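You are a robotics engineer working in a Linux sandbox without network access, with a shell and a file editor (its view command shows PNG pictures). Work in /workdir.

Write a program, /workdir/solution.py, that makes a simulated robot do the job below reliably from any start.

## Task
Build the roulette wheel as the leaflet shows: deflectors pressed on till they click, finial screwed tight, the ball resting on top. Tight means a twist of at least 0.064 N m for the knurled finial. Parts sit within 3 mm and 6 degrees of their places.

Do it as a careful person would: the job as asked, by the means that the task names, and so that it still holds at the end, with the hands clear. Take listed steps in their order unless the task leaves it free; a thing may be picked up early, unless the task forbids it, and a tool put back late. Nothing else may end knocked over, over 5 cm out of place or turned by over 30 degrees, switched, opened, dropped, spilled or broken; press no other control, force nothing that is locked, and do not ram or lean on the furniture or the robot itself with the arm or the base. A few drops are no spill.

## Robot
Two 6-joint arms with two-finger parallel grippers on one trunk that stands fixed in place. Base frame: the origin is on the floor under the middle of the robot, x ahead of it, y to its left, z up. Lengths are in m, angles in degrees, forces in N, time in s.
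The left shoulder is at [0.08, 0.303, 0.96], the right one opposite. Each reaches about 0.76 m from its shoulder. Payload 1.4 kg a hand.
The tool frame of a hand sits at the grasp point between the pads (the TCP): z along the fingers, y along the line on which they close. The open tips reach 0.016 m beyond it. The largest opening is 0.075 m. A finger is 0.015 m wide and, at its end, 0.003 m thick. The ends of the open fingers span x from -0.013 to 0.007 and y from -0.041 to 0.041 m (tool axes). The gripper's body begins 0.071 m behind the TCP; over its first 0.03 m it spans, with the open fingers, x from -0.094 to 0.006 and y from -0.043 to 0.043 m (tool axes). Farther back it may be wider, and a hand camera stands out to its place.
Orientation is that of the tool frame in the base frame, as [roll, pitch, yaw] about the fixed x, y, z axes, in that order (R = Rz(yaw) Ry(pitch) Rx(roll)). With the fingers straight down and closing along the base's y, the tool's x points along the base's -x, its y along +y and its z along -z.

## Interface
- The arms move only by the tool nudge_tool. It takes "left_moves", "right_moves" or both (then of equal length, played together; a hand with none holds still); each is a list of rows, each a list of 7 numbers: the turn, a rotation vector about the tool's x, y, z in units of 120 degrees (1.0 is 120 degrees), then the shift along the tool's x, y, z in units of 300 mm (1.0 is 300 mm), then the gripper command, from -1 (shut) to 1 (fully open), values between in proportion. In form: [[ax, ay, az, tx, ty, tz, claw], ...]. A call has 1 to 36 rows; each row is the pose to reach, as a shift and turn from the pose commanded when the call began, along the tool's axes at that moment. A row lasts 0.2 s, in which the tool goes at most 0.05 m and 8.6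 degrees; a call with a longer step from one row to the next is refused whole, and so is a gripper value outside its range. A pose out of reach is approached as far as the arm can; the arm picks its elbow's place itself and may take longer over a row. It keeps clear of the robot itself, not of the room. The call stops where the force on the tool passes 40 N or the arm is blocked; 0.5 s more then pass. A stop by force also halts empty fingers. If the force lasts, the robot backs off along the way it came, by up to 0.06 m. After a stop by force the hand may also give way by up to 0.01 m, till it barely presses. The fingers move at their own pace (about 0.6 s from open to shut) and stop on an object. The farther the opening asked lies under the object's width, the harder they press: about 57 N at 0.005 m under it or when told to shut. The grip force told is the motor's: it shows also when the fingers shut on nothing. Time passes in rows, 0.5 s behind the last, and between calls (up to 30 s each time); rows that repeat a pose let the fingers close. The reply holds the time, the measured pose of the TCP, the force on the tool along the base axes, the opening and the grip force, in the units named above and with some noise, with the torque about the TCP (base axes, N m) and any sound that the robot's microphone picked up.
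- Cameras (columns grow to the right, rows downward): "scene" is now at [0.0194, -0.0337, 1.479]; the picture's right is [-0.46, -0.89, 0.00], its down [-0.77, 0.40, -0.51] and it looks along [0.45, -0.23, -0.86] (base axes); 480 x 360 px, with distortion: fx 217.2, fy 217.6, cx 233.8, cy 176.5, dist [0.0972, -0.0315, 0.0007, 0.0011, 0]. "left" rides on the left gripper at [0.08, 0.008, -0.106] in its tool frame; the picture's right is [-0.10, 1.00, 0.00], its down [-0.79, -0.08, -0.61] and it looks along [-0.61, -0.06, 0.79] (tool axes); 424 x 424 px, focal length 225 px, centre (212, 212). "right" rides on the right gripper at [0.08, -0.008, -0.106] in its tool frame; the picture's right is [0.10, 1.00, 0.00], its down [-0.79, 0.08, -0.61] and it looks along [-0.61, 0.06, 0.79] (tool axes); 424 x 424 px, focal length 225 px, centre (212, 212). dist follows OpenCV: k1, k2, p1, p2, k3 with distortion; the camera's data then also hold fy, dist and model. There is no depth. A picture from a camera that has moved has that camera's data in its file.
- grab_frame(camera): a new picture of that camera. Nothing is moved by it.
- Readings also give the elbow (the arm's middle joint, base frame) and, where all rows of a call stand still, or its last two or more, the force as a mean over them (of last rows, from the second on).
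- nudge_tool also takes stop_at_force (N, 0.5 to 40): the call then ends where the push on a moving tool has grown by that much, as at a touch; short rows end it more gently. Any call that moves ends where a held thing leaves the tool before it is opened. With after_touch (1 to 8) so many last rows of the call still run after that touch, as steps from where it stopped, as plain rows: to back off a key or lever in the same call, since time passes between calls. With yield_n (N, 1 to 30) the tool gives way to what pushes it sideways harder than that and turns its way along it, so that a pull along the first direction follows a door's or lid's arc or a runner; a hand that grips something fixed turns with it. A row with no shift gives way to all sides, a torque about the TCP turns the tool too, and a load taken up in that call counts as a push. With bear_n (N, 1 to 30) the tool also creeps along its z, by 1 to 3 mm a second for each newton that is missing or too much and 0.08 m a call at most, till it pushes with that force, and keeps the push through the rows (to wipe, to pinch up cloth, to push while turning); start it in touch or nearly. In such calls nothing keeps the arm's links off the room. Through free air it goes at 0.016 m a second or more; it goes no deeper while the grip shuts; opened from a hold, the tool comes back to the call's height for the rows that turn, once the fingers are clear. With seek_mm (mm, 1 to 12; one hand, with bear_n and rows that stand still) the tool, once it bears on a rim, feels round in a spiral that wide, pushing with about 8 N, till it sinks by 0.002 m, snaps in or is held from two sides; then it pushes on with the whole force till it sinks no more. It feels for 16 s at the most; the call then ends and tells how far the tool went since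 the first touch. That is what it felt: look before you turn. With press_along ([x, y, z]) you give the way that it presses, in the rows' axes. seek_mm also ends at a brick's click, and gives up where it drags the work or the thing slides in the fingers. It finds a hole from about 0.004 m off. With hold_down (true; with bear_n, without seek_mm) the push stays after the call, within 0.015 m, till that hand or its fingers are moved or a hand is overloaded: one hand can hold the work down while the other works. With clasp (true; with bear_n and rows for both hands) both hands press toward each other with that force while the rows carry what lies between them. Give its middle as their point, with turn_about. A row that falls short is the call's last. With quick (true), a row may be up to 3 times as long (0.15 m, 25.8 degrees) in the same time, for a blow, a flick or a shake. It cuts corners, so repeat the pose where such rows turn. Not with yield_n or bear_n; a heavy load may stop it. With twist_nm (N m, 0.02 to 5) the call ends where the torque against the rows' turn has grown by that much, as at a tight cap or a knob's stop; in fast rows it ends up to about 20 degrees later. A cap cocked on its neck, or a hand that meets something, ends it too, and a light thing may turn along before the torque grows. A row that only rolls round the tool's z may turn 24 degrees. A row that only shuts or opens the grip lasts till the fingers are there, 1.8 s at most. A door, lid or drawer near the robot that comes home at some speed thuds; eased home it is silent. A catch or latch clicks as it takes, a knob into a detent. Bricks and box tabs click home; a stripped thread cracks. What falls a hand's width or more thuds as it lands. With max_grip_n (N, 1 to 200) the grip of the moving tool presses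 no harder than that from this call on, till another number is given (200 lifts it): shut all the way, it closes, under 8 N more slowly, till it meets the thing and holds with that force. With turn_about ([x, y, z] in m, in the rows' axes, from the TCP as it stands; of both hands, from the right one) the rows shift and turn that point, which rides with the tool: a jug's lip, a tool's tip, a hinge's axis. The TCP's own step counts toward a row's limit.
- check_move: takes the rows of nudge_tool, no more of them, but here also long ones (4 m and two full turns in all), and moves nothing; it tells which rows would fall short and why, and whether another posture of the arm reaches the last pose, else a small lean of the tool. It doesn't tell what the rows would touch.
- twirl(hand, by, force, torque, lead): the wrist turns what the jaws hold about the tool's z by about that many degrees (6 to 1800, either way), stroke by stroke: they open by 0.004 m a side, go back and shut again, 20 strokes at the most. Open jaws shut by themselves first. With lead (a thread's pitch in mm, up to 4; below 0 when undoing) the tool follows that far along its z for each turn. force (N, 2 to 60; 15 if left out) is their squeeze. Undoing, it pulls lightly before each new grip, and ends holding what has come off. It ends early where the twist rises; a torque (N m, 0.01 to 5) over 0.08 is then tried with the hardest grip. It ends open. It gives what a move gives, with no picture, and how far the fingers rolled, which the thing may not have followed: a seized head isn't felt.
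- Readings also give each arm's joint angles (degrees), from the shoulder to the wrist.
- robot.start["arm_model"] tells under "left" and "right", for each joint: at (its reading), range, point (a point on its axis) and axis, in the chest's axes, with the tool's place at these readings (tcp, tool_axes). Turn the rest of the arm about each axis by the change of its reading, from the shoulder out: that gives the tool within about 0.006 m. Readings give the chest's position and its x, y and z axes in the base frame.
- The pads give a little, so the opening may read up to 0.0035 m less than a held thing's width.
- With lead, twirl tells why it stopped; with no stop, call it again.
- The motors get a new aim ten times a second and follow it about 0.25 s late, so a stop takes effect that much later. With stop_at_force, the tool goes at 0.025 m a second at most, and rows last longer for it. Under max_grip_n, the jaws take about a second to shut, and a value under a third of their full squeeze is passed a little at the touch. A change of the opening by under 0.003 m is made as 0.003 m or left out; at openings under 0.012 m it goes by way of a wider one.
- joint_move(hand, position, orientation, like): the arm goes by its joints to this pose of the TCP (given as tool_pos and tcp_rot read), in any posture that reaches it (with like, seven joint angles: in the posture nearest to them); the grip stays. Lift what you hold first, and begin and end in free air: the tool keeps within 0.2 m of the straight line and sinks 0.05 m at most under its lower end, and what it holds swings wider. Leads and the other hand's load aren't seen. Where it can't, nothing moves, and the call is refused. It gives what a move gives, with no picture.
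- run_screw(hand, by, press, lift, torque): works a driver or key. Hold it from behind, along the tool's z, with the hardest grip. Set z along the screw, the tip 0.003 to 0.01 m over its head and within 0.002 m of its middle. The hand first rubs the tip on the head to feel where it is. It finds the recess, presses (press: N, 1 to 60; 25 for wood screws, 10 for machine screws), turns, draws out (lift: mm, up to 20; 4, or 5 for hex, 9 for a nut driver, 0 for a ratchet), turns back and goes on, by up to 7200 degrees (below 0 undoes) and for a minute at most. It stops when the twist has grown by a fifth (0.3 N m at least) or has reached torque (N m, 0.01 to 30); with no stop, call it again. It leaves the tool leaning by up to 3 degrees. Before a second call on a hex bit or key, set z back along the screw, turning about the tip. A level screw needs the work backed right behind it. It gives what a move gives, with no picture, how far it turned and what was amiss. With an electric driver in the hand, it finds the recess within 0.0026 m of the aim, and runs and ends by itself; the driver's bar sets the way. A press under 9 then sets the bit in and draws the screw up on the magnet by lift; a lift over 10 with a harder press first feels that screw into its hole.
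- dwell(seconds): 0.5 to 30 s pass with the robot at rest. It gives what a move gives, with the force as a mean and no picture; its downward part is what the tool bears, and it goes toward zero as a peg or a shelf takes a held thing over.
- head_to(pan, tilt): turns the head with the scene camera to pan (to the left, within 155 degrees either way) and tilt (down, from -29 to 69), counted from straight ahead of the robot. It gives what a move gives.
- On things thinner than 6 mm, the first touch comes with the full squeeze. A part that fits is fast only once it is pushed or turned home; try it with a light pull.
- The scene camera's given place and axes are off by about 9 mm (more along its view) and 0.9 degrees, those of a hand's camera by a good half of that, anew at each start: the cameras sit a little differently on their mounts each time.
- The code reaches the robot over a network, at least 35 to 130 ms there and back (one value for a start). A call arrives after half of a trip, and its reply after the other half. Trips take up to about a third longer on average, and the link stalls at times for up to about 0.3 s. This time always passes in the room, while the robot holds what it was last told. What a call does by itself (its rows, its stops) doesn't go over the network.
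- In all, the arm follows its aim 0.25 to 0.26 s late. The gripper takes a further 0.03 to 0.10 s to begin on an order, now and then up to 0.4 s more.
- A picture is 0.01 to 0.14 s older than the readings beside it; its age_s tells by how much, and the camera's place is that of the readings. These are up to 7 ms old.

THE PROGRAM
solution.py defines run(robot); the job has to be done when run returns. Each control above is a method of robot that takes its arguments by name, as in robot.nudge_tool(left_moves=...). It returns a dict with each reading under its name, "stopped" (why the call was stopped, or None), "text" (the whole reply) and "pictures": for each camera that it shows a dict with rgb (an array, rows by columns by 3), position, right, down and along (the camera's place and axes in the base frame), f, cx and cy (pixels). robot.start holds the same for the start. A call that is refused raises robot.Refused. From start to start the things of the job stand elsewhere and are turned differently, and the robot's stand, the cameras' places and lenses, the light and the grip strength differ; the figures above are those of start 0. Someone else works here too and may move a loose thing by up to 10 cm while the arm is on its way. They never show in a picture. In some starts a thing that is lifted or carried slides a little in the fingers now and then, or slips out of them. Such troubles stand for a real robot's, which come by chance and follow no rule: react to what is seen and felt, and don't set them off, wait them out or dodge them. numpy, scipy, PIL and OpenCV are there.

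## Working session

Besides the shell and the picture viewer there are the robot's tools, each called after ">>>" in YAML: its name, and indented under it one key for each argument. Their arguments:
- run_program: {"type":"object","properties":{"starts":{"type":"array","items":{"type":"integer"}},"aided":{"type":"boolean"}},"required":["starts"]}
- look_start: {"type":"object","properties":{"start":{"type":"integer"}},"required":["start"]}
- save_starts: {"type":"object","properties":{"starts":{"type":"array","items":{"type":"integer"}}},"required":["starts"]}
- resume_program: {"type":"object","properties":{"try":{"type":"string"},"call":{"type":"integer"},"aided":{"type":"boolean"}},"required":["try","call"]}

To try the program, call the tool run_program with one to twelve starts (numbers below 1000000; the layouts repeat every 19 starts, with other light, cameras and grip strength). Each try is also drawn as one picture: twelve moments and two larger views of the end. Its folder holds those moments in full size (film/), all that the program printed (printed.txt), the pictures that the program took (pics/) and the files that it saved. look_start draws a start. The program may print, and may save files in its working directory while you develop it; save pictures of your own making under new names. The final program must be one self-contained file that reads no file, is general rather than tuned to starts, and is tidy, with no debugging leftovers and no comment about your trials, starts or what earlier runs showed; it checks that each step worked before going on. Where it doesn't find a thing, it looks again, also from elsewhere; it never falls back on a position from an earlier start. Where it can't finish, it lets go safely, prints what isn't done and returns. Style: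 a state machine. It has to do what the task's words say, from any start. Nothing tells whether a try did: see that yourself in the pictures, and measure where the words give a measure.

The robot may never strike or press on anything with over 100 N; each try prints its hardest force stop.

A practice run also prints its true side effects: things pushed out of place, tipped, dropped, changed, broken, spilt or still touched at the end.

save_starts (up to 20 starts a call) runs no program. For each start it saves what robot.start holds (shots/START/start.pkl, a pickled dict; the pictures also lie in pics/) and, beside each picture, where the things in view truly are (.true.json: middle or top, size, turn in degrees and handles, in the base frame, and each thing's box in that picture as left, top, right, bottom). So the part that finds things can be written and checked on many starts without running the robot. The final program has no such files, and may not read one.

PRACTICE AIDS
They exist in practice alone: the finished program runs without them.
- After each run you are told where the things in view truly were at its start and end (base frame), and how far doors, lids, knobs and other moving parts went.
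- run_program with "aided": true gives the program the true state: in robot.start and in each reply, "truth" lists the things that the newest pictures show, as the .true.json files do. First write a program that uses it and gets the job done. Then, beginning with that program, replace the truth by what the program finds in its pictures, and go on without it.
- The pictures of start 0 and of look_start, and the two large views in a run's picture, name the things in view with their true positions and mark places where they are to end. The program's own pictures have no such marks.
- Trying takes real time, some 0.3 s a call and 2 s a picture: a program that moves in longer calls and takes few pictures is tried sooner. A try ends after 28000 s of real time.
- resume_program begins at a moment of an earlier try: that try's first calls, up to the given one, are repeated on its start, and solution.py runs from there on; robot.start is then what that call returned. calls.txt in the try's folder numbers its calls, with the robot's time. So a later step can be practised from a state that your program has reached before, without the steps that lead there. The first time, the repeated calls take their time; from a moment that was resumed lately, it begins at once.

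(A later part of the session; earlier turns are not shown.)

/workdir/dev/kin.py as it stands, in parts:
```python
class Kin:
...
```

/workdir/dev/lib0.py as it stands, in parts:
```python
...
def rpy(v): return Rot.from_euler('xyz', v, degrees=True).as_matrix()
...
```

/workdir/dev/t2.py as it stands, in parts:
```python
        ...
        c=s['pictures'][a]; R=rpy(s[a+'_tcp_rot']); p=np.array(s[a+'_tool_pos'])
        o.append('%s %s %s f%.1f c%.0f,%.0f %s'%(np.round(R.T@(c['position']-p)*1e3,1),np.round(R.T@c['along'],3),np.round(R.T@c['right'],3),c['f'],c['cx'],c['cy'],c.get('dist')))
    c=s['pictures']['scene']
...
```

>>> run_program:
  starts: [0,5,8,2]
  aided: true

```text
start 0: the program ran to its end; ended at 148 s after 90 calls; force stops 0; side effects: none; picture: runs/008_start0/film.png
truly, at the start (base frame, m): roulette bowl middle [0.434, -0.383, 0.797], turned -90.0 degrees; white spacer middle [0.35, -0.636, 0.741], turned 166.0 degrees; ball bearing middle [0.315, -0.682, 0.74], turned -172.0 degrees; numbered wheel middle [0.505, -0.65, 0.752], turned -94.0 degrees; wooden cone middle [0.319, -0.162, 0.749], turned -94.0 degrees; brass turret middle [0.41, -0.05, 0.747], turned 104.0 degrees; cross handle middle [0.44, -0.15, 0.74], turned 177.0 degrees; red collar middle [0.562, -0.026, 0.738], turned -53.0 degrees; roulette ball middle [0.35, -0.57, 0.753], turned -119.0 degrees; knurled finial middle [0.581, -0.119, 0.747], turned -111.0 degrees; diamond deflector middle [0.468, -0.038, 0.74], turned 63.0 degrees; diamond deflector middle [0.504, 0.044, 0.74], turned 151.0 degrees; ball stand middle [0.35, -0.57, 0.741], turned -119.0 degrees; brown chip carrier middle [0.556, 0.67, 0.87], turned -60.0 degrees
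truly, at the end (base frame, m): roulette bowl middle [0.434, -0.383, 0.797], turned -90.0 degrees; white spacer middle [0.35, -0.636, 0.741], turned 166.0 degrees; numbered wheel middle [0.505, -0.65, 0.752], turned -94.0 degrees; wooden cone middle [0.319, -0.162, 0.749], turned -94.0 degrees; brass turret middle [0.41, -0.05, 0.747], turned 104.0 degrees; cross handle middle [0.44, -0.15, 0.74], turned 177.0 degrees; red collar middle [0.562, -0.026, 0.738], turned -53.0 degrees; roulette ball middle [0.35, -0.57, 0.753], turned -119.0 degrees; knurled finial middle [0.581, -0.119, 0.747], turned -111.0 degrees; diamond deflector middle [0.468, -0.038, 0.74], turned 63.0 degrees; diamond deflector middle [0.649, -0.068, 0.74], turned 177.0 degrees; diamond deflector middle [0.504, 0.044, 0.74], turned 151.0 degrees; diamond deflector middle [0.583, -0.184, 0.74], turned -116.0 degrees; ball stand middle [0.35, -0.57, 0.741], turned -119.0 degrees; brown chip carrier middle [0.556, 0.67, 0.87], turned -60.0 degrees

start 5: the program ran to its end; ended at 139 s after 90 calls; force stops 0; side effects: none; picture: runs/008_start5/film.png
truly, at the start (base frame, m): roulette bowl middle [0.373, -0.337, 0.797], turned -87.0 degrees; white spacer middle [0.316, -0.609, 0.741], turned 71.0 degrees; ball bearing middle [0.261, -0.614, 0.74], turned 134.0 degrees; numbered wheel middle [0.497, -0.67, 0.752], turned -27.0 degrees; wooden cone middle [0.412, -0.03, 0.749], turned 90.0 degrees; brass turret middle [0.321, -0.115, 0.747], turned 167.0 degrees; cross handle middle [0.449, 0.101, 0.74], turned 134.0 degrees; red collar middle [0.434, -0.157, 0.738], turned 50.0 degrees; roulette ball middle [0.325, -0.521, 0.753], turned -89.0 degrees; knurled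 finial middle [0.56, 0.004, 0.747], turned 81.0 degrees; diamond deflector middle [0.564, -0.089, 0.74], turned -168.0 degrees; diamond deflector middle [0.558, -0.189, 0.74], turned -37.0 degrees; diamond deflector middle [0.617, -0.031, 0.74], turned 94.0 degrees; diamond deflector middle [0.558, -0.128, 0.74], turned 0.0 degrees; ball stand middle [0.325, -0.521, 0.741], turned -89.0 degrees; brown chip carrier middle [0.506, 0.72, 0.87], turned -60.0 degrees
truly, at the end (base frame, m): roulette bowl middle [0.373, -0.337, 0.797], turned -87.0 degrees; white spacer middle [0.316, -0.609, 0.741], turned 71.0 degrees; ball bearing middle [0.261, -0.614, 0.74], turned 134.0 degrees; numbered wheel middle [0.497, -0.67, 0.752], turned -27.0 degrees; wooden cone middle [0.412, -0.03, 0.749], turned 90.0 degrees; brass turret middle [0.321, -0.115, 0.747], turned 167.0 degrees; cross handle middle [0.449, 0.101, 0.74], turned 134.0 degrees; red collar middle [0.434, -0.157, 0.738], turned 50.0 degrees; roulette ball middle [0.325, -0.521, 0.753], turned -89.0 degrees; knurled finial middle [0.56, 0.004, 0.747], turned 81.0 degrees; diamond deflector middle [0.564, -0.089, 0.74], turned -168.0 degrees; diamond deflector middle [0.617, -0.031, 0.74], turned 94.0 degrees; ball stand middle [0.325, -0.521, 0.741], turned -89.0 degrees; brown chip carrier middle [0.506, 0.72, 0.87], turned -60.0 degrees; roulette leaflet middle [0.706, -0.302, 0.868], turned -94.0 degrees

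start 8: the program ran to its end; ended at 140 s after 90 calls; force stops 0; side effects: none; picture: runs/008_start8/film.png
truly, at the start (base frame, m): roulette bowl middle [0.425, -0.33, 0.797], turned -90.0 degrees; white spacer middle [0.314, -0.624, 0.741], turned 161.0 degrees; ball bearing middle [0.322, -0.503, 0.74], turned 180.0 degrees; numbered wheel middle [0.526, -0.684, 0.752], turned -3.0 degrees; wooden cone middle [0.364, -0.064, 0.749], turned -120.0 degrees; brass turret middle [0.505, 0.145, 0.754], turned -130.0 degrees; cross handle middle [0.482, 0.142, 0.74], turned -163.0 degrees; red collar middle [0.551, -0.038, 0.738], turned 138.0 degrees; roulette ball middle [0.374, -0.513, 0.753], turned -61.0 degrees; knurled finial middle [0.464, -0.119, 0.747], turned -117.0 degrees; diamond deflector middle [0.548, -0.084, 0.74], turned -164.0 degrees; diamond deflector middle [0.507, 0.007, 0.74], turned -85.0 degrees; ball stand middle [0.374, -0.513, 0.741], turned -61.0 degrees; roulette leaflet middle [0.738, -0.345, 0.868], turned -86.0 degrees
truly, at the end (base frame, m): roulette bowl middle [0.425, -0.33, 0.797], turned -90.0 degrees; white spacer middle [0.314, -0.624, 0.741], turned 161.0 degrees; ball bearing middle [0.322, -0.503, 0.74], turned 180.0 degrees; numbered wheel middle [0.526, -0.684, 0.752], turned -3.0 degrees; wooden cone middle [0.364, -0.064, 0.749], turned -120.0 degrees; brass turret middle [0.505, 0.145, 0.754], turned -130.0 degrees; cross handle middle [0.482, 0.142, 0.74], turned -163.0 degrees; red collar middle [0.551, -0.038, 0.738], turned 138.0 degrees; roulette ball middle [0.374, -0.513, 0.753], turned -61.0 degrees; knurled finial middle [0.464, -0.119, 0.747], turned -117.0 degrees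; diamond deflector middle [0.548, -0.084, 0.74], turned -164.0 degrees; diamond deflector middle [0.59, -0.201, 0.74], turned 108.0 degrees; diamond deflector middle [0.507, 0.007, 0.74], turned -85.0 degrees; ball stand middle [0.374, -0.513, 0.741], turned -61.0 degrees; brown chip carrier middle [0.556, 0.72, 0.87], turned -60.0 degrees

start 2: the program ran to its end; ended at 164 s after 108 calls; force stops 0; side effects: none; picture: runs/008_start2/film.png
truly, at the start (base frame, m): roulette bowl middle [0.535, 0.002, 0.797], turned -45.0 degrees; white spacer middle [0.703, -0.256, 0.741], turned 141.0 degrees; ball bearing middle [0.602, -0.245, 0.74], turned 100.0 degrees; numbered wheel middle [0.789, -0.128, 0.752], turned -52.0 degrees; wooden cone middle [0.316, 0.107, 0.749], turned -19.0 degrees; brass turret middle [0.508, 0.237, 0.747], turned -134.0 degrees; cross handle middle [0.447, 0.208, 0.74], turned -48.0 degrees; red collar middle [0.393, 0.105, 0.738], turned -134.0 degrees; roulette ball middle [0.672, -0.194, 0.753], turned -46.0 degrees; knurled finial middle [0.272, 0.349, 0.747], turned -32.0 degrees; diamond deflector middle [0.389, 0.294, 0.74], turned 169.0 degrees; diamond deflector middle [0.406, 0.15, 0.74], turned 99.0 degrees; diamond deflector middle [0.287, 0.235, 0.74], turned -167.0 degrees; diamond deflector middle [0.353, 0.249, 0.74], turned 111.0 degrees; roulette leaflet middle [0.68, 0.302, 0.868], turned -47.0 degrees
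truly, at the end (base frame, m): roulette bowl middle [0.535, 0.002, 0.797], turned -45.0 degrees; white spacer middle [0.703, -0.256, 0.741], turned 141.0 degrees; ball bearing middle [0.602, -0.245, 0.74], turned 100.0 degrees; numbered wheel middle [0.789, -0.128, 0.752], turned -52.0 degrees; wooden cone middle [0.316, 0.107, 0.749], turned -19.0 degrees; brass turret middle [0.508, 0.237, 0.747], turned -134.0 degrees; cross handle middle [0.447, 0.208, 0.74], turned -48.0 degrees; red collar middle [0.393, 0.105, 0.738], turned -134.0 degrees; knurled finial middle [0.272, 0.349, 0.747], turned -32.0 degrees; diamond deflector middle [0.406, 0.15, 0.74], turned 99.0 degrees; diamond deflector middle [0.353, 0.249, 0.74], turned 111.0 degrees; roulette leaflet middle [0.68, 0.302, 0.868], turned -47.0 degrees
```

```bash
ls /workdir/runs; du -sh /workdir/runs; df -h /workdir
```

```text
002_start1
003_start0
004_start0
005_start3
006_start0
007_start1
008_start0
008_start2
008_start5
008_start8
244M	/workdir/runs
Filesystem      Size  Used Avail Use% Mounted on
/dev/vda        252G  1.7G   80G   2% /
```

```bash
cd /workdir/dev && cat > data.py <<'EOF'
exec(open('/workdir/dev/lib0.py').read()); exec(open('/workdir/dev/kin.py').read())
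def load(run):
    st,log=pickle.load(open(f'/workdir/runs/{run}/log.pkl','rb'))
    out=[]; last=None
    for l in log:
        if l[0]=='go': last=l
        else:
            side=l[1]; r=last[4]; pic=l[4]['pictures'][side]
            out.append(dict(side=side,rgb=pic['rgb'],pic=pic,p=np.array(r[side+'_tool_pos']),R=rpy(r[side+'_tcp_rot']),w=r[side+'_gripper_width'],q=np.radians(np.array(r[side+'_joint angles'])[Kin.IDX]),F=np.array(r[side+'_force']),T=np.array(r[side+'_ft_torque']),cp=l[2],cR=l[3],truth=l[4].get('truth')))
    return st,out
EOF
cat > t3.py <<'EOF'
exec(open('data.py').read())
st,D=load('008_start8')
print([round(d['w'],4) for d in D])
for d in D[:8]: print(np.round(d['R'].T@(d['pic']['position']-d['p'])*1e3,1),np.round(d['R'].T@d['pic']['along'],3))
m=np.mean([d['rgb'] for d in D if d['w']>0.074],0)
m=(255*(m/255)**0.6).astype(np.uint8)[150:,:,::-1]
m=cv2.resize(m,None,fx=4,fy=4,interpolation=cv2.INTER_CUBIC)
m=np.clip((m.astype(float)-60)*2,0,255).astype(np.uint8)
for x in range(0,424,20):
    cv2.line(m,(x*4+2,0),(x*4+2,12),(0,255,255)); cv2.putText(m,str(x),(x*4-10,26),0,0.4,(0,255,255))
for y in range(160,424,20):
    cv2.line(m,(0,(y-150)*4+2),(12,(y-150)*4+2),(0,255,255)); cv2.putText(m,str(y),(14,(y-150)*4+6),0,0.4,(0,255,255))
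cv2.imwrite('../pics/z.png',m)
EOF
python3 t3.py
```

```text
[0.0749, 0.0, 0.0749, 0.0262, 0.0521, 0.0262, 0.0749, 0.0749, 0.0749, 0.0749, 0.0258, 0.0521, 0.0749, 0.0528, 0.0749, 0.0266, 0.0266, 0.0749, 0.0749, 0.0749, 0.0, 0.0745, 0.0262, 0.0524, 0.0524, 0.0262, 0.0, 0.0749, 0.0, 0.0521, 0.0258, 0.0258, 0.0, 0.0258, 0.0, 0.0258, 0.0258, 0.0521, 0.0521, 0.0749, 0.0528, 0.0749, 0.0528, 0.0]
[  78.6   -7.4 -106.3] [-0.61  0.06  0.79]
[  78.5   -7.4 -106.4] [-0.61  0.06  0.79]
[  78.4   -7.8 -106.6] [-0.611  0.06   0.79 ]
[  79.4   -8.7 -106.8] [-0.608  0.059  0.791]
[  80.4   -8.6 -106.2] [-0.608  0.06   0.792]
[  78.8   -8.3 -106.2] [-0.61   0.059  0.79 ]
[  78.9   -8.4 -106.5] [-0.61  0.06  0.79]
[  80.1   -8.9 -106.4] [-0.609  0.059  0.791]
```

View /workdir/pics/z.png

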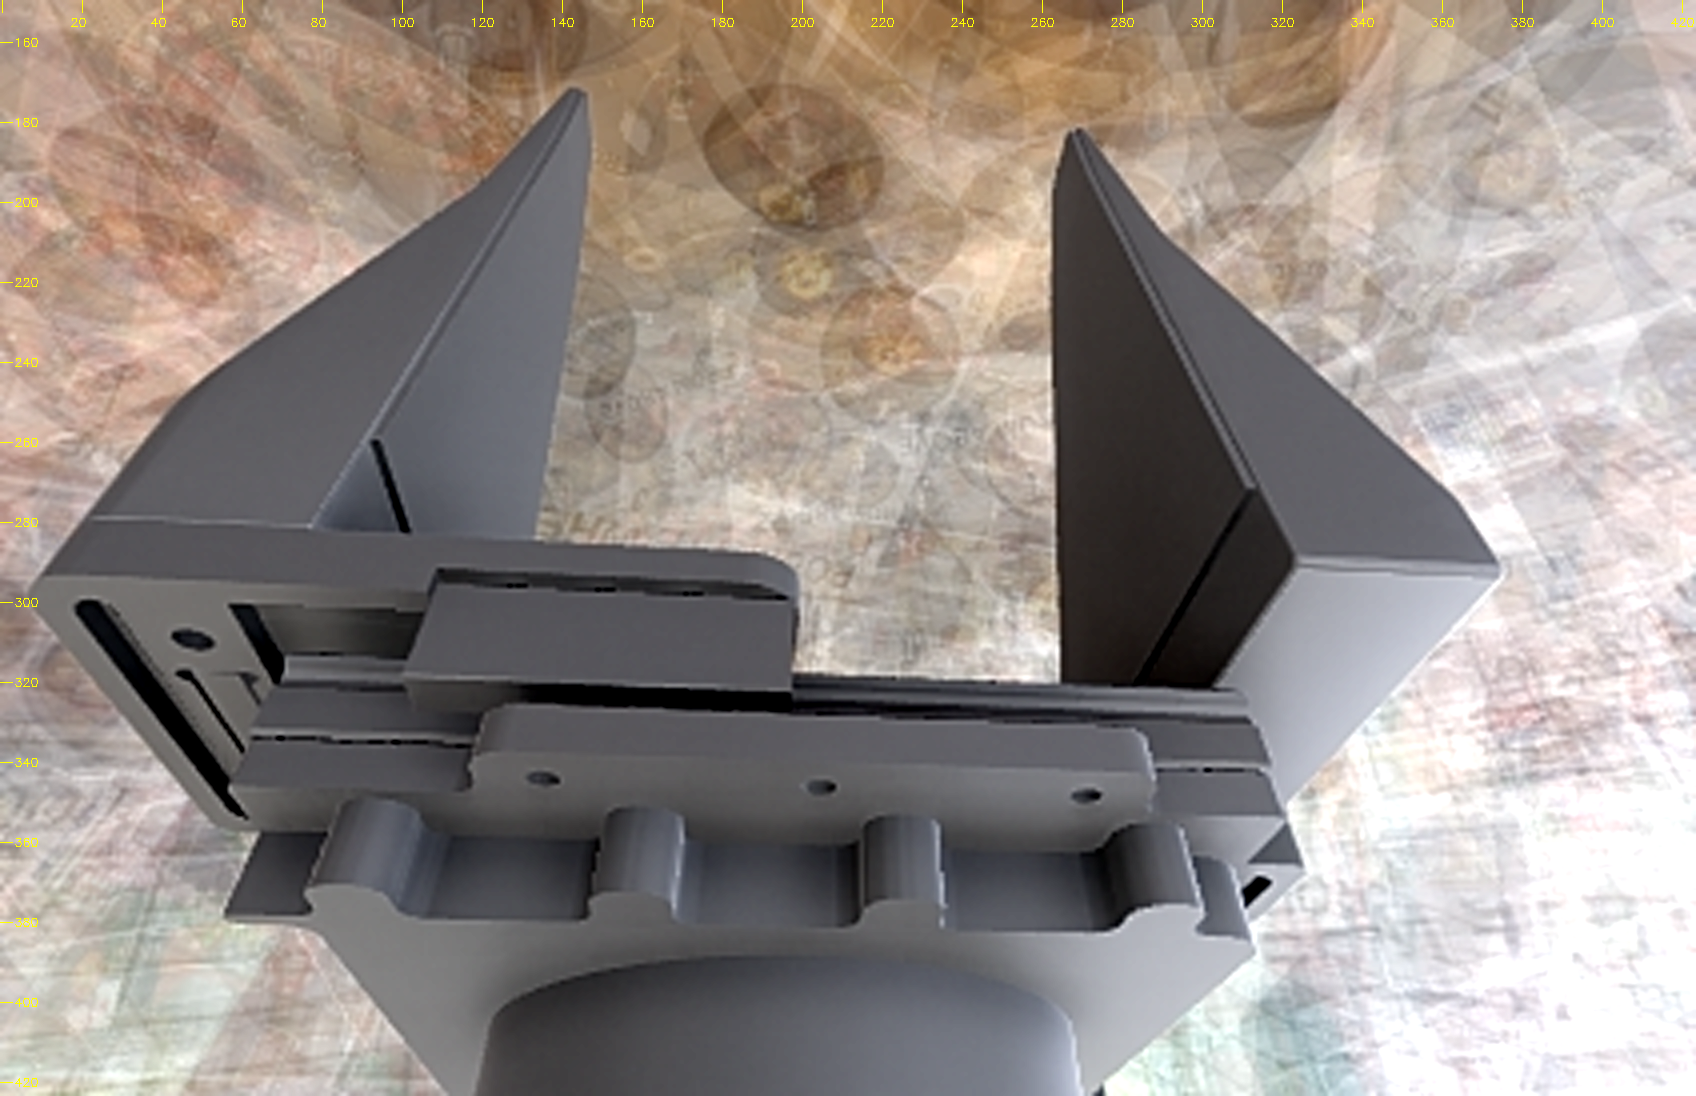

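```bash
cd /workdir/dev && cat > edges.py <<'EOF'
CAM_P={'right':np.array([0.0795,-0.008,-0.1063]),'left':np.array([0.0795,0.008,-0.1058])}
def cam_nominal(side):
    s=1 if side=='right' else -1
    z=np.array([-0.6095,0.0598*s,0.7905]); z/=np.linalg.norm(z)
    x=np.array([0.0975*s,0.995,0]); x-=z*(x@z); x/=np.linalg.norm(x)
    return CAM_P[side],np.c_[x,np.cross(z,x),z]
def rv(v): return cv2.Rodrigues(np.asarray(v,float))[0]
def proj(P,cp,cR,f=225.1,c=211.5):
    X=(P-cp)@cR
    return X[...,:2]/X[...,2:]*f+c
def sample(img,uv):
    sh=uv.shape[:-1]; uv=uv.reshape(-1,2).astype(np.float32); n=len(uv); m=-n%1024
    uv=np.vstack([uv,np.zeros((m,2),np.float32)]).reshape(-1,1024,2)
    o=cv2.remap(img,uv,None,cv2.INTER_LINEAR,borderMode=cv2.BORDER_REPLICATE)
    return o.reshape(n+m,-1)[:n].reshape(*sh,-1)
def edge_search(img,uv,nrm,r,sig=None,sign=None):
    """offset along nrm of the strongest nearby edge, and its strength"""
    s=np.arange(-r-1,r+1.01,0.25); t=np.c_[-nrm[:,1],nrm[:,0]]
    pr=sum(sample(img,uv[:,None]+s[None,:,None]*nrm[:,None]+k*t[:,None]) for k in(-1,0,1))/3
    d=pr[:,8:]-pr[:,:-8]; s=s[4:-4]
    g=np.linalg.norm(d,axis=2)
    if sign is not None: g=np.where((sign[:,None]*d.sum(2))<0,0,g)
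    w=g*np.exp(-0.5*(s/(sig or r*0.7))**2)
    pk=np.zeros_like(g,bool); pk[:,1:-1]=(g[:,1:-1]>=g[:,:-2])&(g[:,1:-1]>g[:,2:])
    k=np.argmax(w*pk,1); i=np.arange(len(k)); ok=pk[i,k]; k=np.clip(k,2,len(s)-3)
    a,b,c=g[i,k-2],g[i,k],g[i,k+2]
    return s[k]+0.5*np.clip(0.5*(a-c)/np.minimum(a-2*b+c,-1e-6),-1,1),b*ok
def angle_field(img,sig,eps):
    gx=cv2.Sobel(img,cv2.CV_32F,1,0,scale=0.125); gy=cv2.Sobel(img,cv2.CV_32F,0,1,scale=0.125)
    xx=(gx*gx).sum(2); yy=(gy*gy).sum(2); xy=(gx*gy).sum(2)
    F=np.dstack([xx-yy,2*xy])/(cv2.GaussianBlur(xx+yy,(0,0),1.5)+eps**2)[...,None]
    return cv2.GaussianBlur(F,(0,0),sig)
EOF
cat > gripba.py <<'EOF'
exec(open('data.py').read()); exec(open('edges.py').read())
from scipy.optimize import least_squares
import scipy.sparse as sp
# observations: (group, side, width, image)
obs=[]; groups=[]
def prep(rgb): return (np.sqrt(np.float32(rgb)/255)*255).astype(np.float32)
for run in ('008_start8','008_start0','008_start5','008_start2'):
    st,D=load(run)
    for side in ('right','left'):
        E=[d for d in D if d['side']==side]
        if not E: continue
        groups.append((run,side))
        for w in (0.075,0.0524,0.0262):
            G=[d for d in E if abs(d['w']-w)<0.001]
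            if len(G)>1: obs.append((len(groups)-1,side,np.mean([d['w'] for d in G]),prep(np.mean([d['rgb'] for d in G],0))))
for i in range(19):
    if i in (0,5,8,2): continue
    s=pickle.load(open(f'../shots/{i}/start.pkl','rb'))
    for side in ('right','left'):
        groups.append((i,side)); obs.append((len(groups)-1,side,0.0749,prep(s['pictures'][side]['rgb'])))
def px(x,y): return np.array([x/4-0.375,y/4+150-0.375])
cp0,cR0=cam_nominal('right')
# first camera from the tips
def back(uv,cp,cR,x):
    d=cR@np.r_[(uv-211.5)/225.1,1]; return cp+d*(x-cp[0])/d[0]
f=lambda t:np.r_[proj(np.array([[0.006,-0.039,0.016],[0.006,0.039,0.016]]),cp0+t,cR0).ravel()-np.r_[px(577,88),px(1077,129)],t*100]
t0=least_squares(f,np.zeros(3)).x; print(t0)
c=cp0+t0
for n,(x,y) in dict(A=(1072,130),A2=(1082,130),B=(1165,232),C=(1455,497),D=(1500,567),E=(1295,557),H=(1253,487),lA=(585,90),lA2=(570,88),lB=(487,180),lC=(180,398),lD=(92,517),lE=(312,525),lH=(375,438),r1=(800,675),r2=(1232,688),p1=(500,750),p2=(1140,768),q1=(520,705),q2=(1130,730)).items(): print(n,np.round(back(px(x,y),c,cR0,0.006)*1e3,1))
def backy(uv,y):
    d=cR0@np.r_[(uv-211.5)/225.1,1]; return c+d*(y-c[1])/d[1]
for n,(x,y,s) in dict(F=(1056,178,1),G=(1061,680,1),lF=(591,140,-1),lG=(535,535,-1)).items(): print(n,np.round(backy(px(x,y),s*0.0375)*1e3,1))
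pickle.dump((obs,groups,t0),open('grip_obs.pkl','wb'))
EOF
python3 gripba.py
```

```text
[-0.00483903  0.00380923 -0.00162345]
A [ 6.  38.2 15.9]
A2 [ 6.  39.9 16.2]
B [  6.   45.9 -10. ]
C [  6.   63.7 -52. ]
D [  6.   63.7 -59.8]
E [  6.   43.8 -60. ]
H [  6.   42.6 -52.3]
lA [  6.  -37.7  15.3]
lA2 [  6.  -40.   15.5]
lB [  6.  -44.3 -10.5]
lC [  6.  -60.3 -49.8]
lD [  6.  -59.9 -62.9]
lE [  6.  -42.5 -62.5]
lH [  6.  -41.2 -53.1]
r1 [  6.   -1.1 -73.2]
r2 [  6.   33.5 -72.5]
p1 [  6.  -22.  -79.6]
p2 [  6.   24.2 -78.9]
q1 [  6.  -21.5 -76.4]
q2 [  6.   24.2 -76.2]
F [-2.5 37.5 14.9]
G [-46.1  37.5 -45.8]
lF [ -3.  -37.5  15.6]
lG [-39.5 -37.5 -32. ]
```

```bash
cd /workdir/dev && cat > gripba2.py <<'EOF'
exec(open('data.py').read()); exec(open('edges.py').read())
from scipy.optimize import least_squares
obs,groups,t0=pickle.load(open('grip_obs.pkl','rb'))
names='A A2 B C D H F G r1 r2 p1 p2'.split()
V0=np.array([[6,0.3,16],[6,2.5,16],[6,7.6,-10],[6,24.5,-51],[6,24.3,-60],[6,4.4,-52.5],[-2.7,0,15.3],[-46,3,-43],[6,-1.1,-73.2],[6,33.5,-72.5],[6,-22,-79.6],[6,24.2,-78.9]])*1e-3
ix={n:i for i,n in enumerate(names)}
segs=[('A2','B',0.1,0.85,8),('B','C',0.08,0.9,12),('C','D',0.2,0.9,3),('A','F',0.25,0.8,3),('F','G',0.05,0.7,14),('A','A2',0.4,0.6,2)]
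def pts(V,w):
    P=[];T=[];S=[]
    for s in (1,-1):
        for k,(a,b,lo,hi,n) in enumerate(segs):
            pa,pb=[(V[ix[m]]+[0,w/2,0])*[1,s,1] for m in (a,b)]
            u=np.linspace(lo,hi,n)[:,None]; P.append(pa+u*(pb-pa)); T.append(np.tile(pb-pa,(n,1))); S+=[k]*n
    for k,(a,b) in enumerate((('p1','p2'),)):
        pa,pb=V[ix[a]],V[ix[b]]; u=np.linspace(0.05,0.95,10)[:,None]; P.append(pa+u*(pb-pa)); T.append(np.tile(pb-pa,(10,1))); S+=[10+k]*10
    T=np.vstack(T); return np.vstack(P),T/np.linalg.norm(T,axis=1)[:,None],np.array(S)
def cam(side,x):
    cp,cR=cam_nominal(side); return cp+x[:3],rv(x[3:])@cR
def normals(P,T,cp,cR):
    uv=proj(P,cp,cR); t=proj(P+T*1e-4,cp,cR)-uv; t/=np.linalg.norm(t,axis=1)[:,None]; return uv,np.c_[t[:,1],-t[:,0]]
X=np.zeros((len(groups),6))
g=np.mgrid[-14:14.1:1,-14:14.1:1,-14:14.1:1].reshape(3,-1).T*1e-3
for gi,side,w,img in obs:
    if w<0.074: continue
    F=angle_field(img,1.5,1.5); P,T,S=pts(V0,w); cp,cR=cam(side,np.zeros(6)); uv,n=normals(P,T,cp,cR)
    U=proj(P[None]-g[:,None],cp,cR); f=sample(F,U)
    sc=(f[...,0]*(n[:,0]**2-n[:,1]**2)+f[...,1]*2*n[:,0]*n[:,1]).mean(1)
    X[gi,:3]=g[sc.argmax()]; print(groups[gi],g[sc.argmax()]*1e3,round(sc.max(),2))
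V=V0.copy()
for it,r in enumerate((4,3,2,2,1.5)):
    M=[]
    for gi,side,w,img in obs:
        P,T,S=pts(V,w); uv,n=normals(P,T,*cam(side,X[gi])); d,s=edge_search(img,uv,n,r)
        ok=(s>4)&(uv.min(1)>3)&(uv.max(1)<420)
        if w<0.03: ok&=(S!=4)&(S!=3)&(S!=2)
        M.append((uv+d[:,None]*n,n,ok*1.0))
    def res(z):
        Vv=z[:V.size].reshape(-1,3)*1e-3; Xx=z[V.size:].reshape(-1,6)*1e-3; o=[]
        cache={}
        for (gi,side,w,img),(m,n,ok) in zip(obs,M):
            if w not in cache: cache[w]=pts(Vv,w)[0]
            o.append(((proj(cache[w],*cam(side,Xx[gi]))-m)*n).sum(1)*ok/0.3)
        pri=np.full(V.shape,3e-3); pri[ix['A']]=[0.3e-3,0.5e-3,0.2e-3]; pri[ix['A2']]=[0.3e-3,1e-3,0.2e-3]; pri[ix['F'],1]=0.3e-3
        return np.concatenate(o+[((Vv-V0)/pri).ravel(),(Xx/np.r_[[5e-3]*3,[6e-3]*3]).ravel()])
    s=least_squares(res,np.r_[V.ravel(),X.ravel()]*1e3,loss='soft_l1',max_nfev=8)
    V=s.x[:V.size].reshape(-1,3)*1e-3; X=s.x[V.size:].reshape(-1,6)*1e-3
    print(it,np.median(np.abs(s.fun[s.fun!=0]))*0.3,np.sqrt(np.mean(s.fun**2))*0.3)
for n,v in zip(names,V): print(n,np.round(v*1e3,2))
for gname,x in zip(groups,X): print(gname,np.round(x[:3]*1e3,1),np.round(np.degrees(x[3:]),2))
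print(X.mean(0),X.std(0))
pickle.dump((V,dict(zip(groups,X))),open('grip_fit.pkl','wb'))
EOF
time python3 gripba2.py
```

```text
('008_start8', 'right') [-4.  3. -5.] 0.69
('008_start0', 'right') [-9.  3.  1.] 0.66
('008_start5', 'right') [-4. -3.  1.] 0.73
('008_start2', 'right') [  3.   2. -11.] 0.73
('008_start2', 'left') [-6. -1.  1.] 0.69
(1, 'right') [ 1.  1. -3.] 0.65
(1, 'left') [  7.  -1. -14.] 0.72
(3, 'right') [ 2.  0. -2.] 0.56
(3, 'left') [  8.  -3. -10.] 0.63
(4, 'right') [ 1. -2. -2.] 0.62
(4, 'left') [ 3. -9. -4.] 0.67
(6, 'right') [ 2.  1. -9.] 0.64
(6, 'left') [13.  2.  0.] 0.61
(7, 'right') [  4.  -1. -11.] 0.61
(7, 'left') [  6.   2. -10.] 0.61
(9, 'right') [ 5.  3. -6.] 0.61
(9, 'left') [ 6. -6. -4.] 0.61
(10, 'right') [ 1. -5. -6.] 0.57
(10, 'left') [10. -3. -8.] 0.64
(11, 'right') [-8.  0. 12.] 0.53
(11, 'left') [-4.  3. -5.] 0.67
(12, 'right') [10. -2. -9.] 0.57
(12, 'left') [-8.  3.  7.] 0.65
(13, 'right') [10.  0. -8.] 0.68
(13, 'left') [ 5. -3. -9.] 0.66
(14, 'right') [ 5. -4. -2.] 0.61
(14, 'left') [  6.   2. -11.] 0.71
(15, 'right') [  7.   1. -12.] 0.58
(15, 'left') [-3. -3.  5.] 0.58
(16, 'right') [-1. -6. -2.] 0.54
(16, 'left') [14.  0. -8.] 0.63
(17, 'right') [ 8. -3. -7.] 0.58
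(17, 'left') [-6. -1.  1.] 0.5
(18, 'right') [ 3.  4. -5.] 0.48
(18, 'left') [  4.  -2. -10.] 0.61
0 0.36777873190562194 0.8640682656065156
1 0.2636374565672346 0.5844470978649752
2 0.24374317733805045 0.4836510439716827
3 0.23081962868456996 0.4651613271069449
4 0.22709477491735008 0.41545743303042043
A [ 6.38 -0.48 14.17]
A2 [ 5.81  2.74 16.14]
B [  5.78   7.53 -10.88]
C [  5.86  22.78 -47.64]
D [  9.36  21.14 -54.88]
H [  6.    4.4 -52.5]
F [-7.24 -0.16 14.45]
G [-54.48   2.25 -39.64]
r1 [  6.   -1.1 -73.2]
r2 [  6.   33.5 -72.5]
p1 [  4.43 -21.63 -75.03]
p2 [  4.6   37.2  -74.98]
('008_start8', 'right') [-6.   3.  -1.2] [-0.51  0.27  0.16]
('008_start0', 'right') [-9.6  3.1  5.3] [ 0.11 -0.38  0.19]
('008_start5', 'right') [-6.2 -1.   5.4] [0.63 0.23 0.34]
('008_start2', 'right') [ 1.4  2.5 -6.5] [ 0.31 -0.24  0.15]
('008_start2', 'left') [-8.6 -0.8  5.4] [-0.04  0.15  0.31]
(1, 'right') [-1.7  0.1  1.2] [-0.21  0.35 -0.21]
(1, 'left') [ 3.   1.1 -9.4] [0.43 0.63 0.58]
(3, 'right') [-1.2 -0.4  2.4] [-0.37  0.36  0.22]
(3, 'left') [ 5.9 -3.3 -5.3] [ 0.48 -0.26 -0.56]
(4, 'right') [-1.6 -1.2  2.3] [0.11 0.21 0.13]
(4, 'left') [-0.3 -7.3  0.7] [0.07 0.52 0.62]
(6, 'right') [ 0.8  1.4 -5.2] [-0.26 -0.15  0.5 ]
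(6, 'left') [11.2  0.2  4.6] [-0.25 -0.01 -0.37]
(7, 'right') [ 2.8  0.9 -6.7] [ 0.26 -0.48  0.66]
(7, 'left') [ 3.4  1.1 -5.8] [ 0.01  0.09 -0.33]
(9, 'right') [ 4.3  3.2 -0.7] [ 0.56 -0.88 -0.18]
(9, 'left') [ 3.  -5.   0.7] [0.23 0.24 0.1 ]
(10, 'right') [-1.1 -2.6 -1.1] [ 0.28 -0.16  1.  ]
(10, 'left') [ 6.3 -2.5 -4.4] [0.59 0.75 0.03]
(11, 'right') [-9.2 -0.6 16.5] [-0.47 -0.28  0.01]
(11, 'left') [-5.5  2.  -0.2] [-0.32 -0.29  0.06]
(12, 'right') [ 6.7 -1.5 -5.1] [-0.21  0.66  0.47]
(12, 'left') [-8.8  1.7 11.5] [-0.68 -0.49 -0.21]
(13, 'right') [ 8.   0.2 -3.1] [ 0.07 -0.02  0.16]
(13, 'left') [ 2.8 -3.  -4.2] [ 0.1  -0.06  0.14]
(14, 'right') [ 3.9 -2.9  3.6] [ 0.49 -1.08  0.17]
(14, 'left') [ 5.2  3.5 -6.4] [ 0.01 -0.46  0.89]
(15, 'right') [ 5.3  0.4 -6.3] [-0.19 -0.53  0.09]
(15, 'left') [-4.4 -4.7  9.2] [-0.09 -0.11 -0.78]
(16, 'right') [-2.9 -6.1  2.2] [-0.17  0.01  0.09]
(16, 'left') [10.  -1.  -3.5] [-0.31  0.58 -0.07]
(17, 'right') [ 5.4 -2.9 -2.2] [-0.57 -0.04  0.35]
(17, 'left') [-9.5  0.1  5.2] [0.31 0.83 0.18]
(18, 'right') [ 0.5  5.3 -0.2] [0.05 0.2  0.3 ]
(18, 'left') [ 1.5 -2.9 -5. ] [-0.08  0.05 -0.23]
[ 0.00041822 -0.0005664  -0.00018643  0.00017781  0.00010209  0.00246733] [0.00568617 0.0028289  0.00564212 0.00593742 0.00759126 0.00644851]
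real	0m55.252s
user	0m59.561s
sys	0m1.607s
```

```bash
cd /workdir/dev && cat > t4.py <<'EOF'
exec(open('data.py').read()); exec(open('edges.py').read())
V,XC=pickle.load(open('grip_fit.pkl','rb'))
st,D=load('008_start8'); B=np.array([0.425,-0.33,0])
def circ(r,z,n=90):
    a=np.linspace(0,2*np.pi,n,endpoint=False); return np.c_[r*np.cos(a),r*np.sin(a),np.full(n,z)]
L=[]
for d in D[:12]:
    x=XC[('008_start8','right')]; cp,cR=cam_nominal('right'); cp=d['p']+d['R']@(cp+x[:3]); cR=d['R']@rv(x[3:])@cR
    im=d['rgb'][...,::-1].copy()
    for P in (circ(0.088,0.783),circ(0.128,0.80),circ(0.001,0.859,3)):
        for u in proj(P+B,cp,cR): cv2.circle(im,tuple(np.int32(u)),1,(0,255,0),-1)
    L.append(im)
cv2.imwrite('../pics/z.png',np.vstack([np.hstack(L[k*4:k*4+4]) for k in range(3)]))
EOF
python3 t4.py
```

```text
(no output)
```

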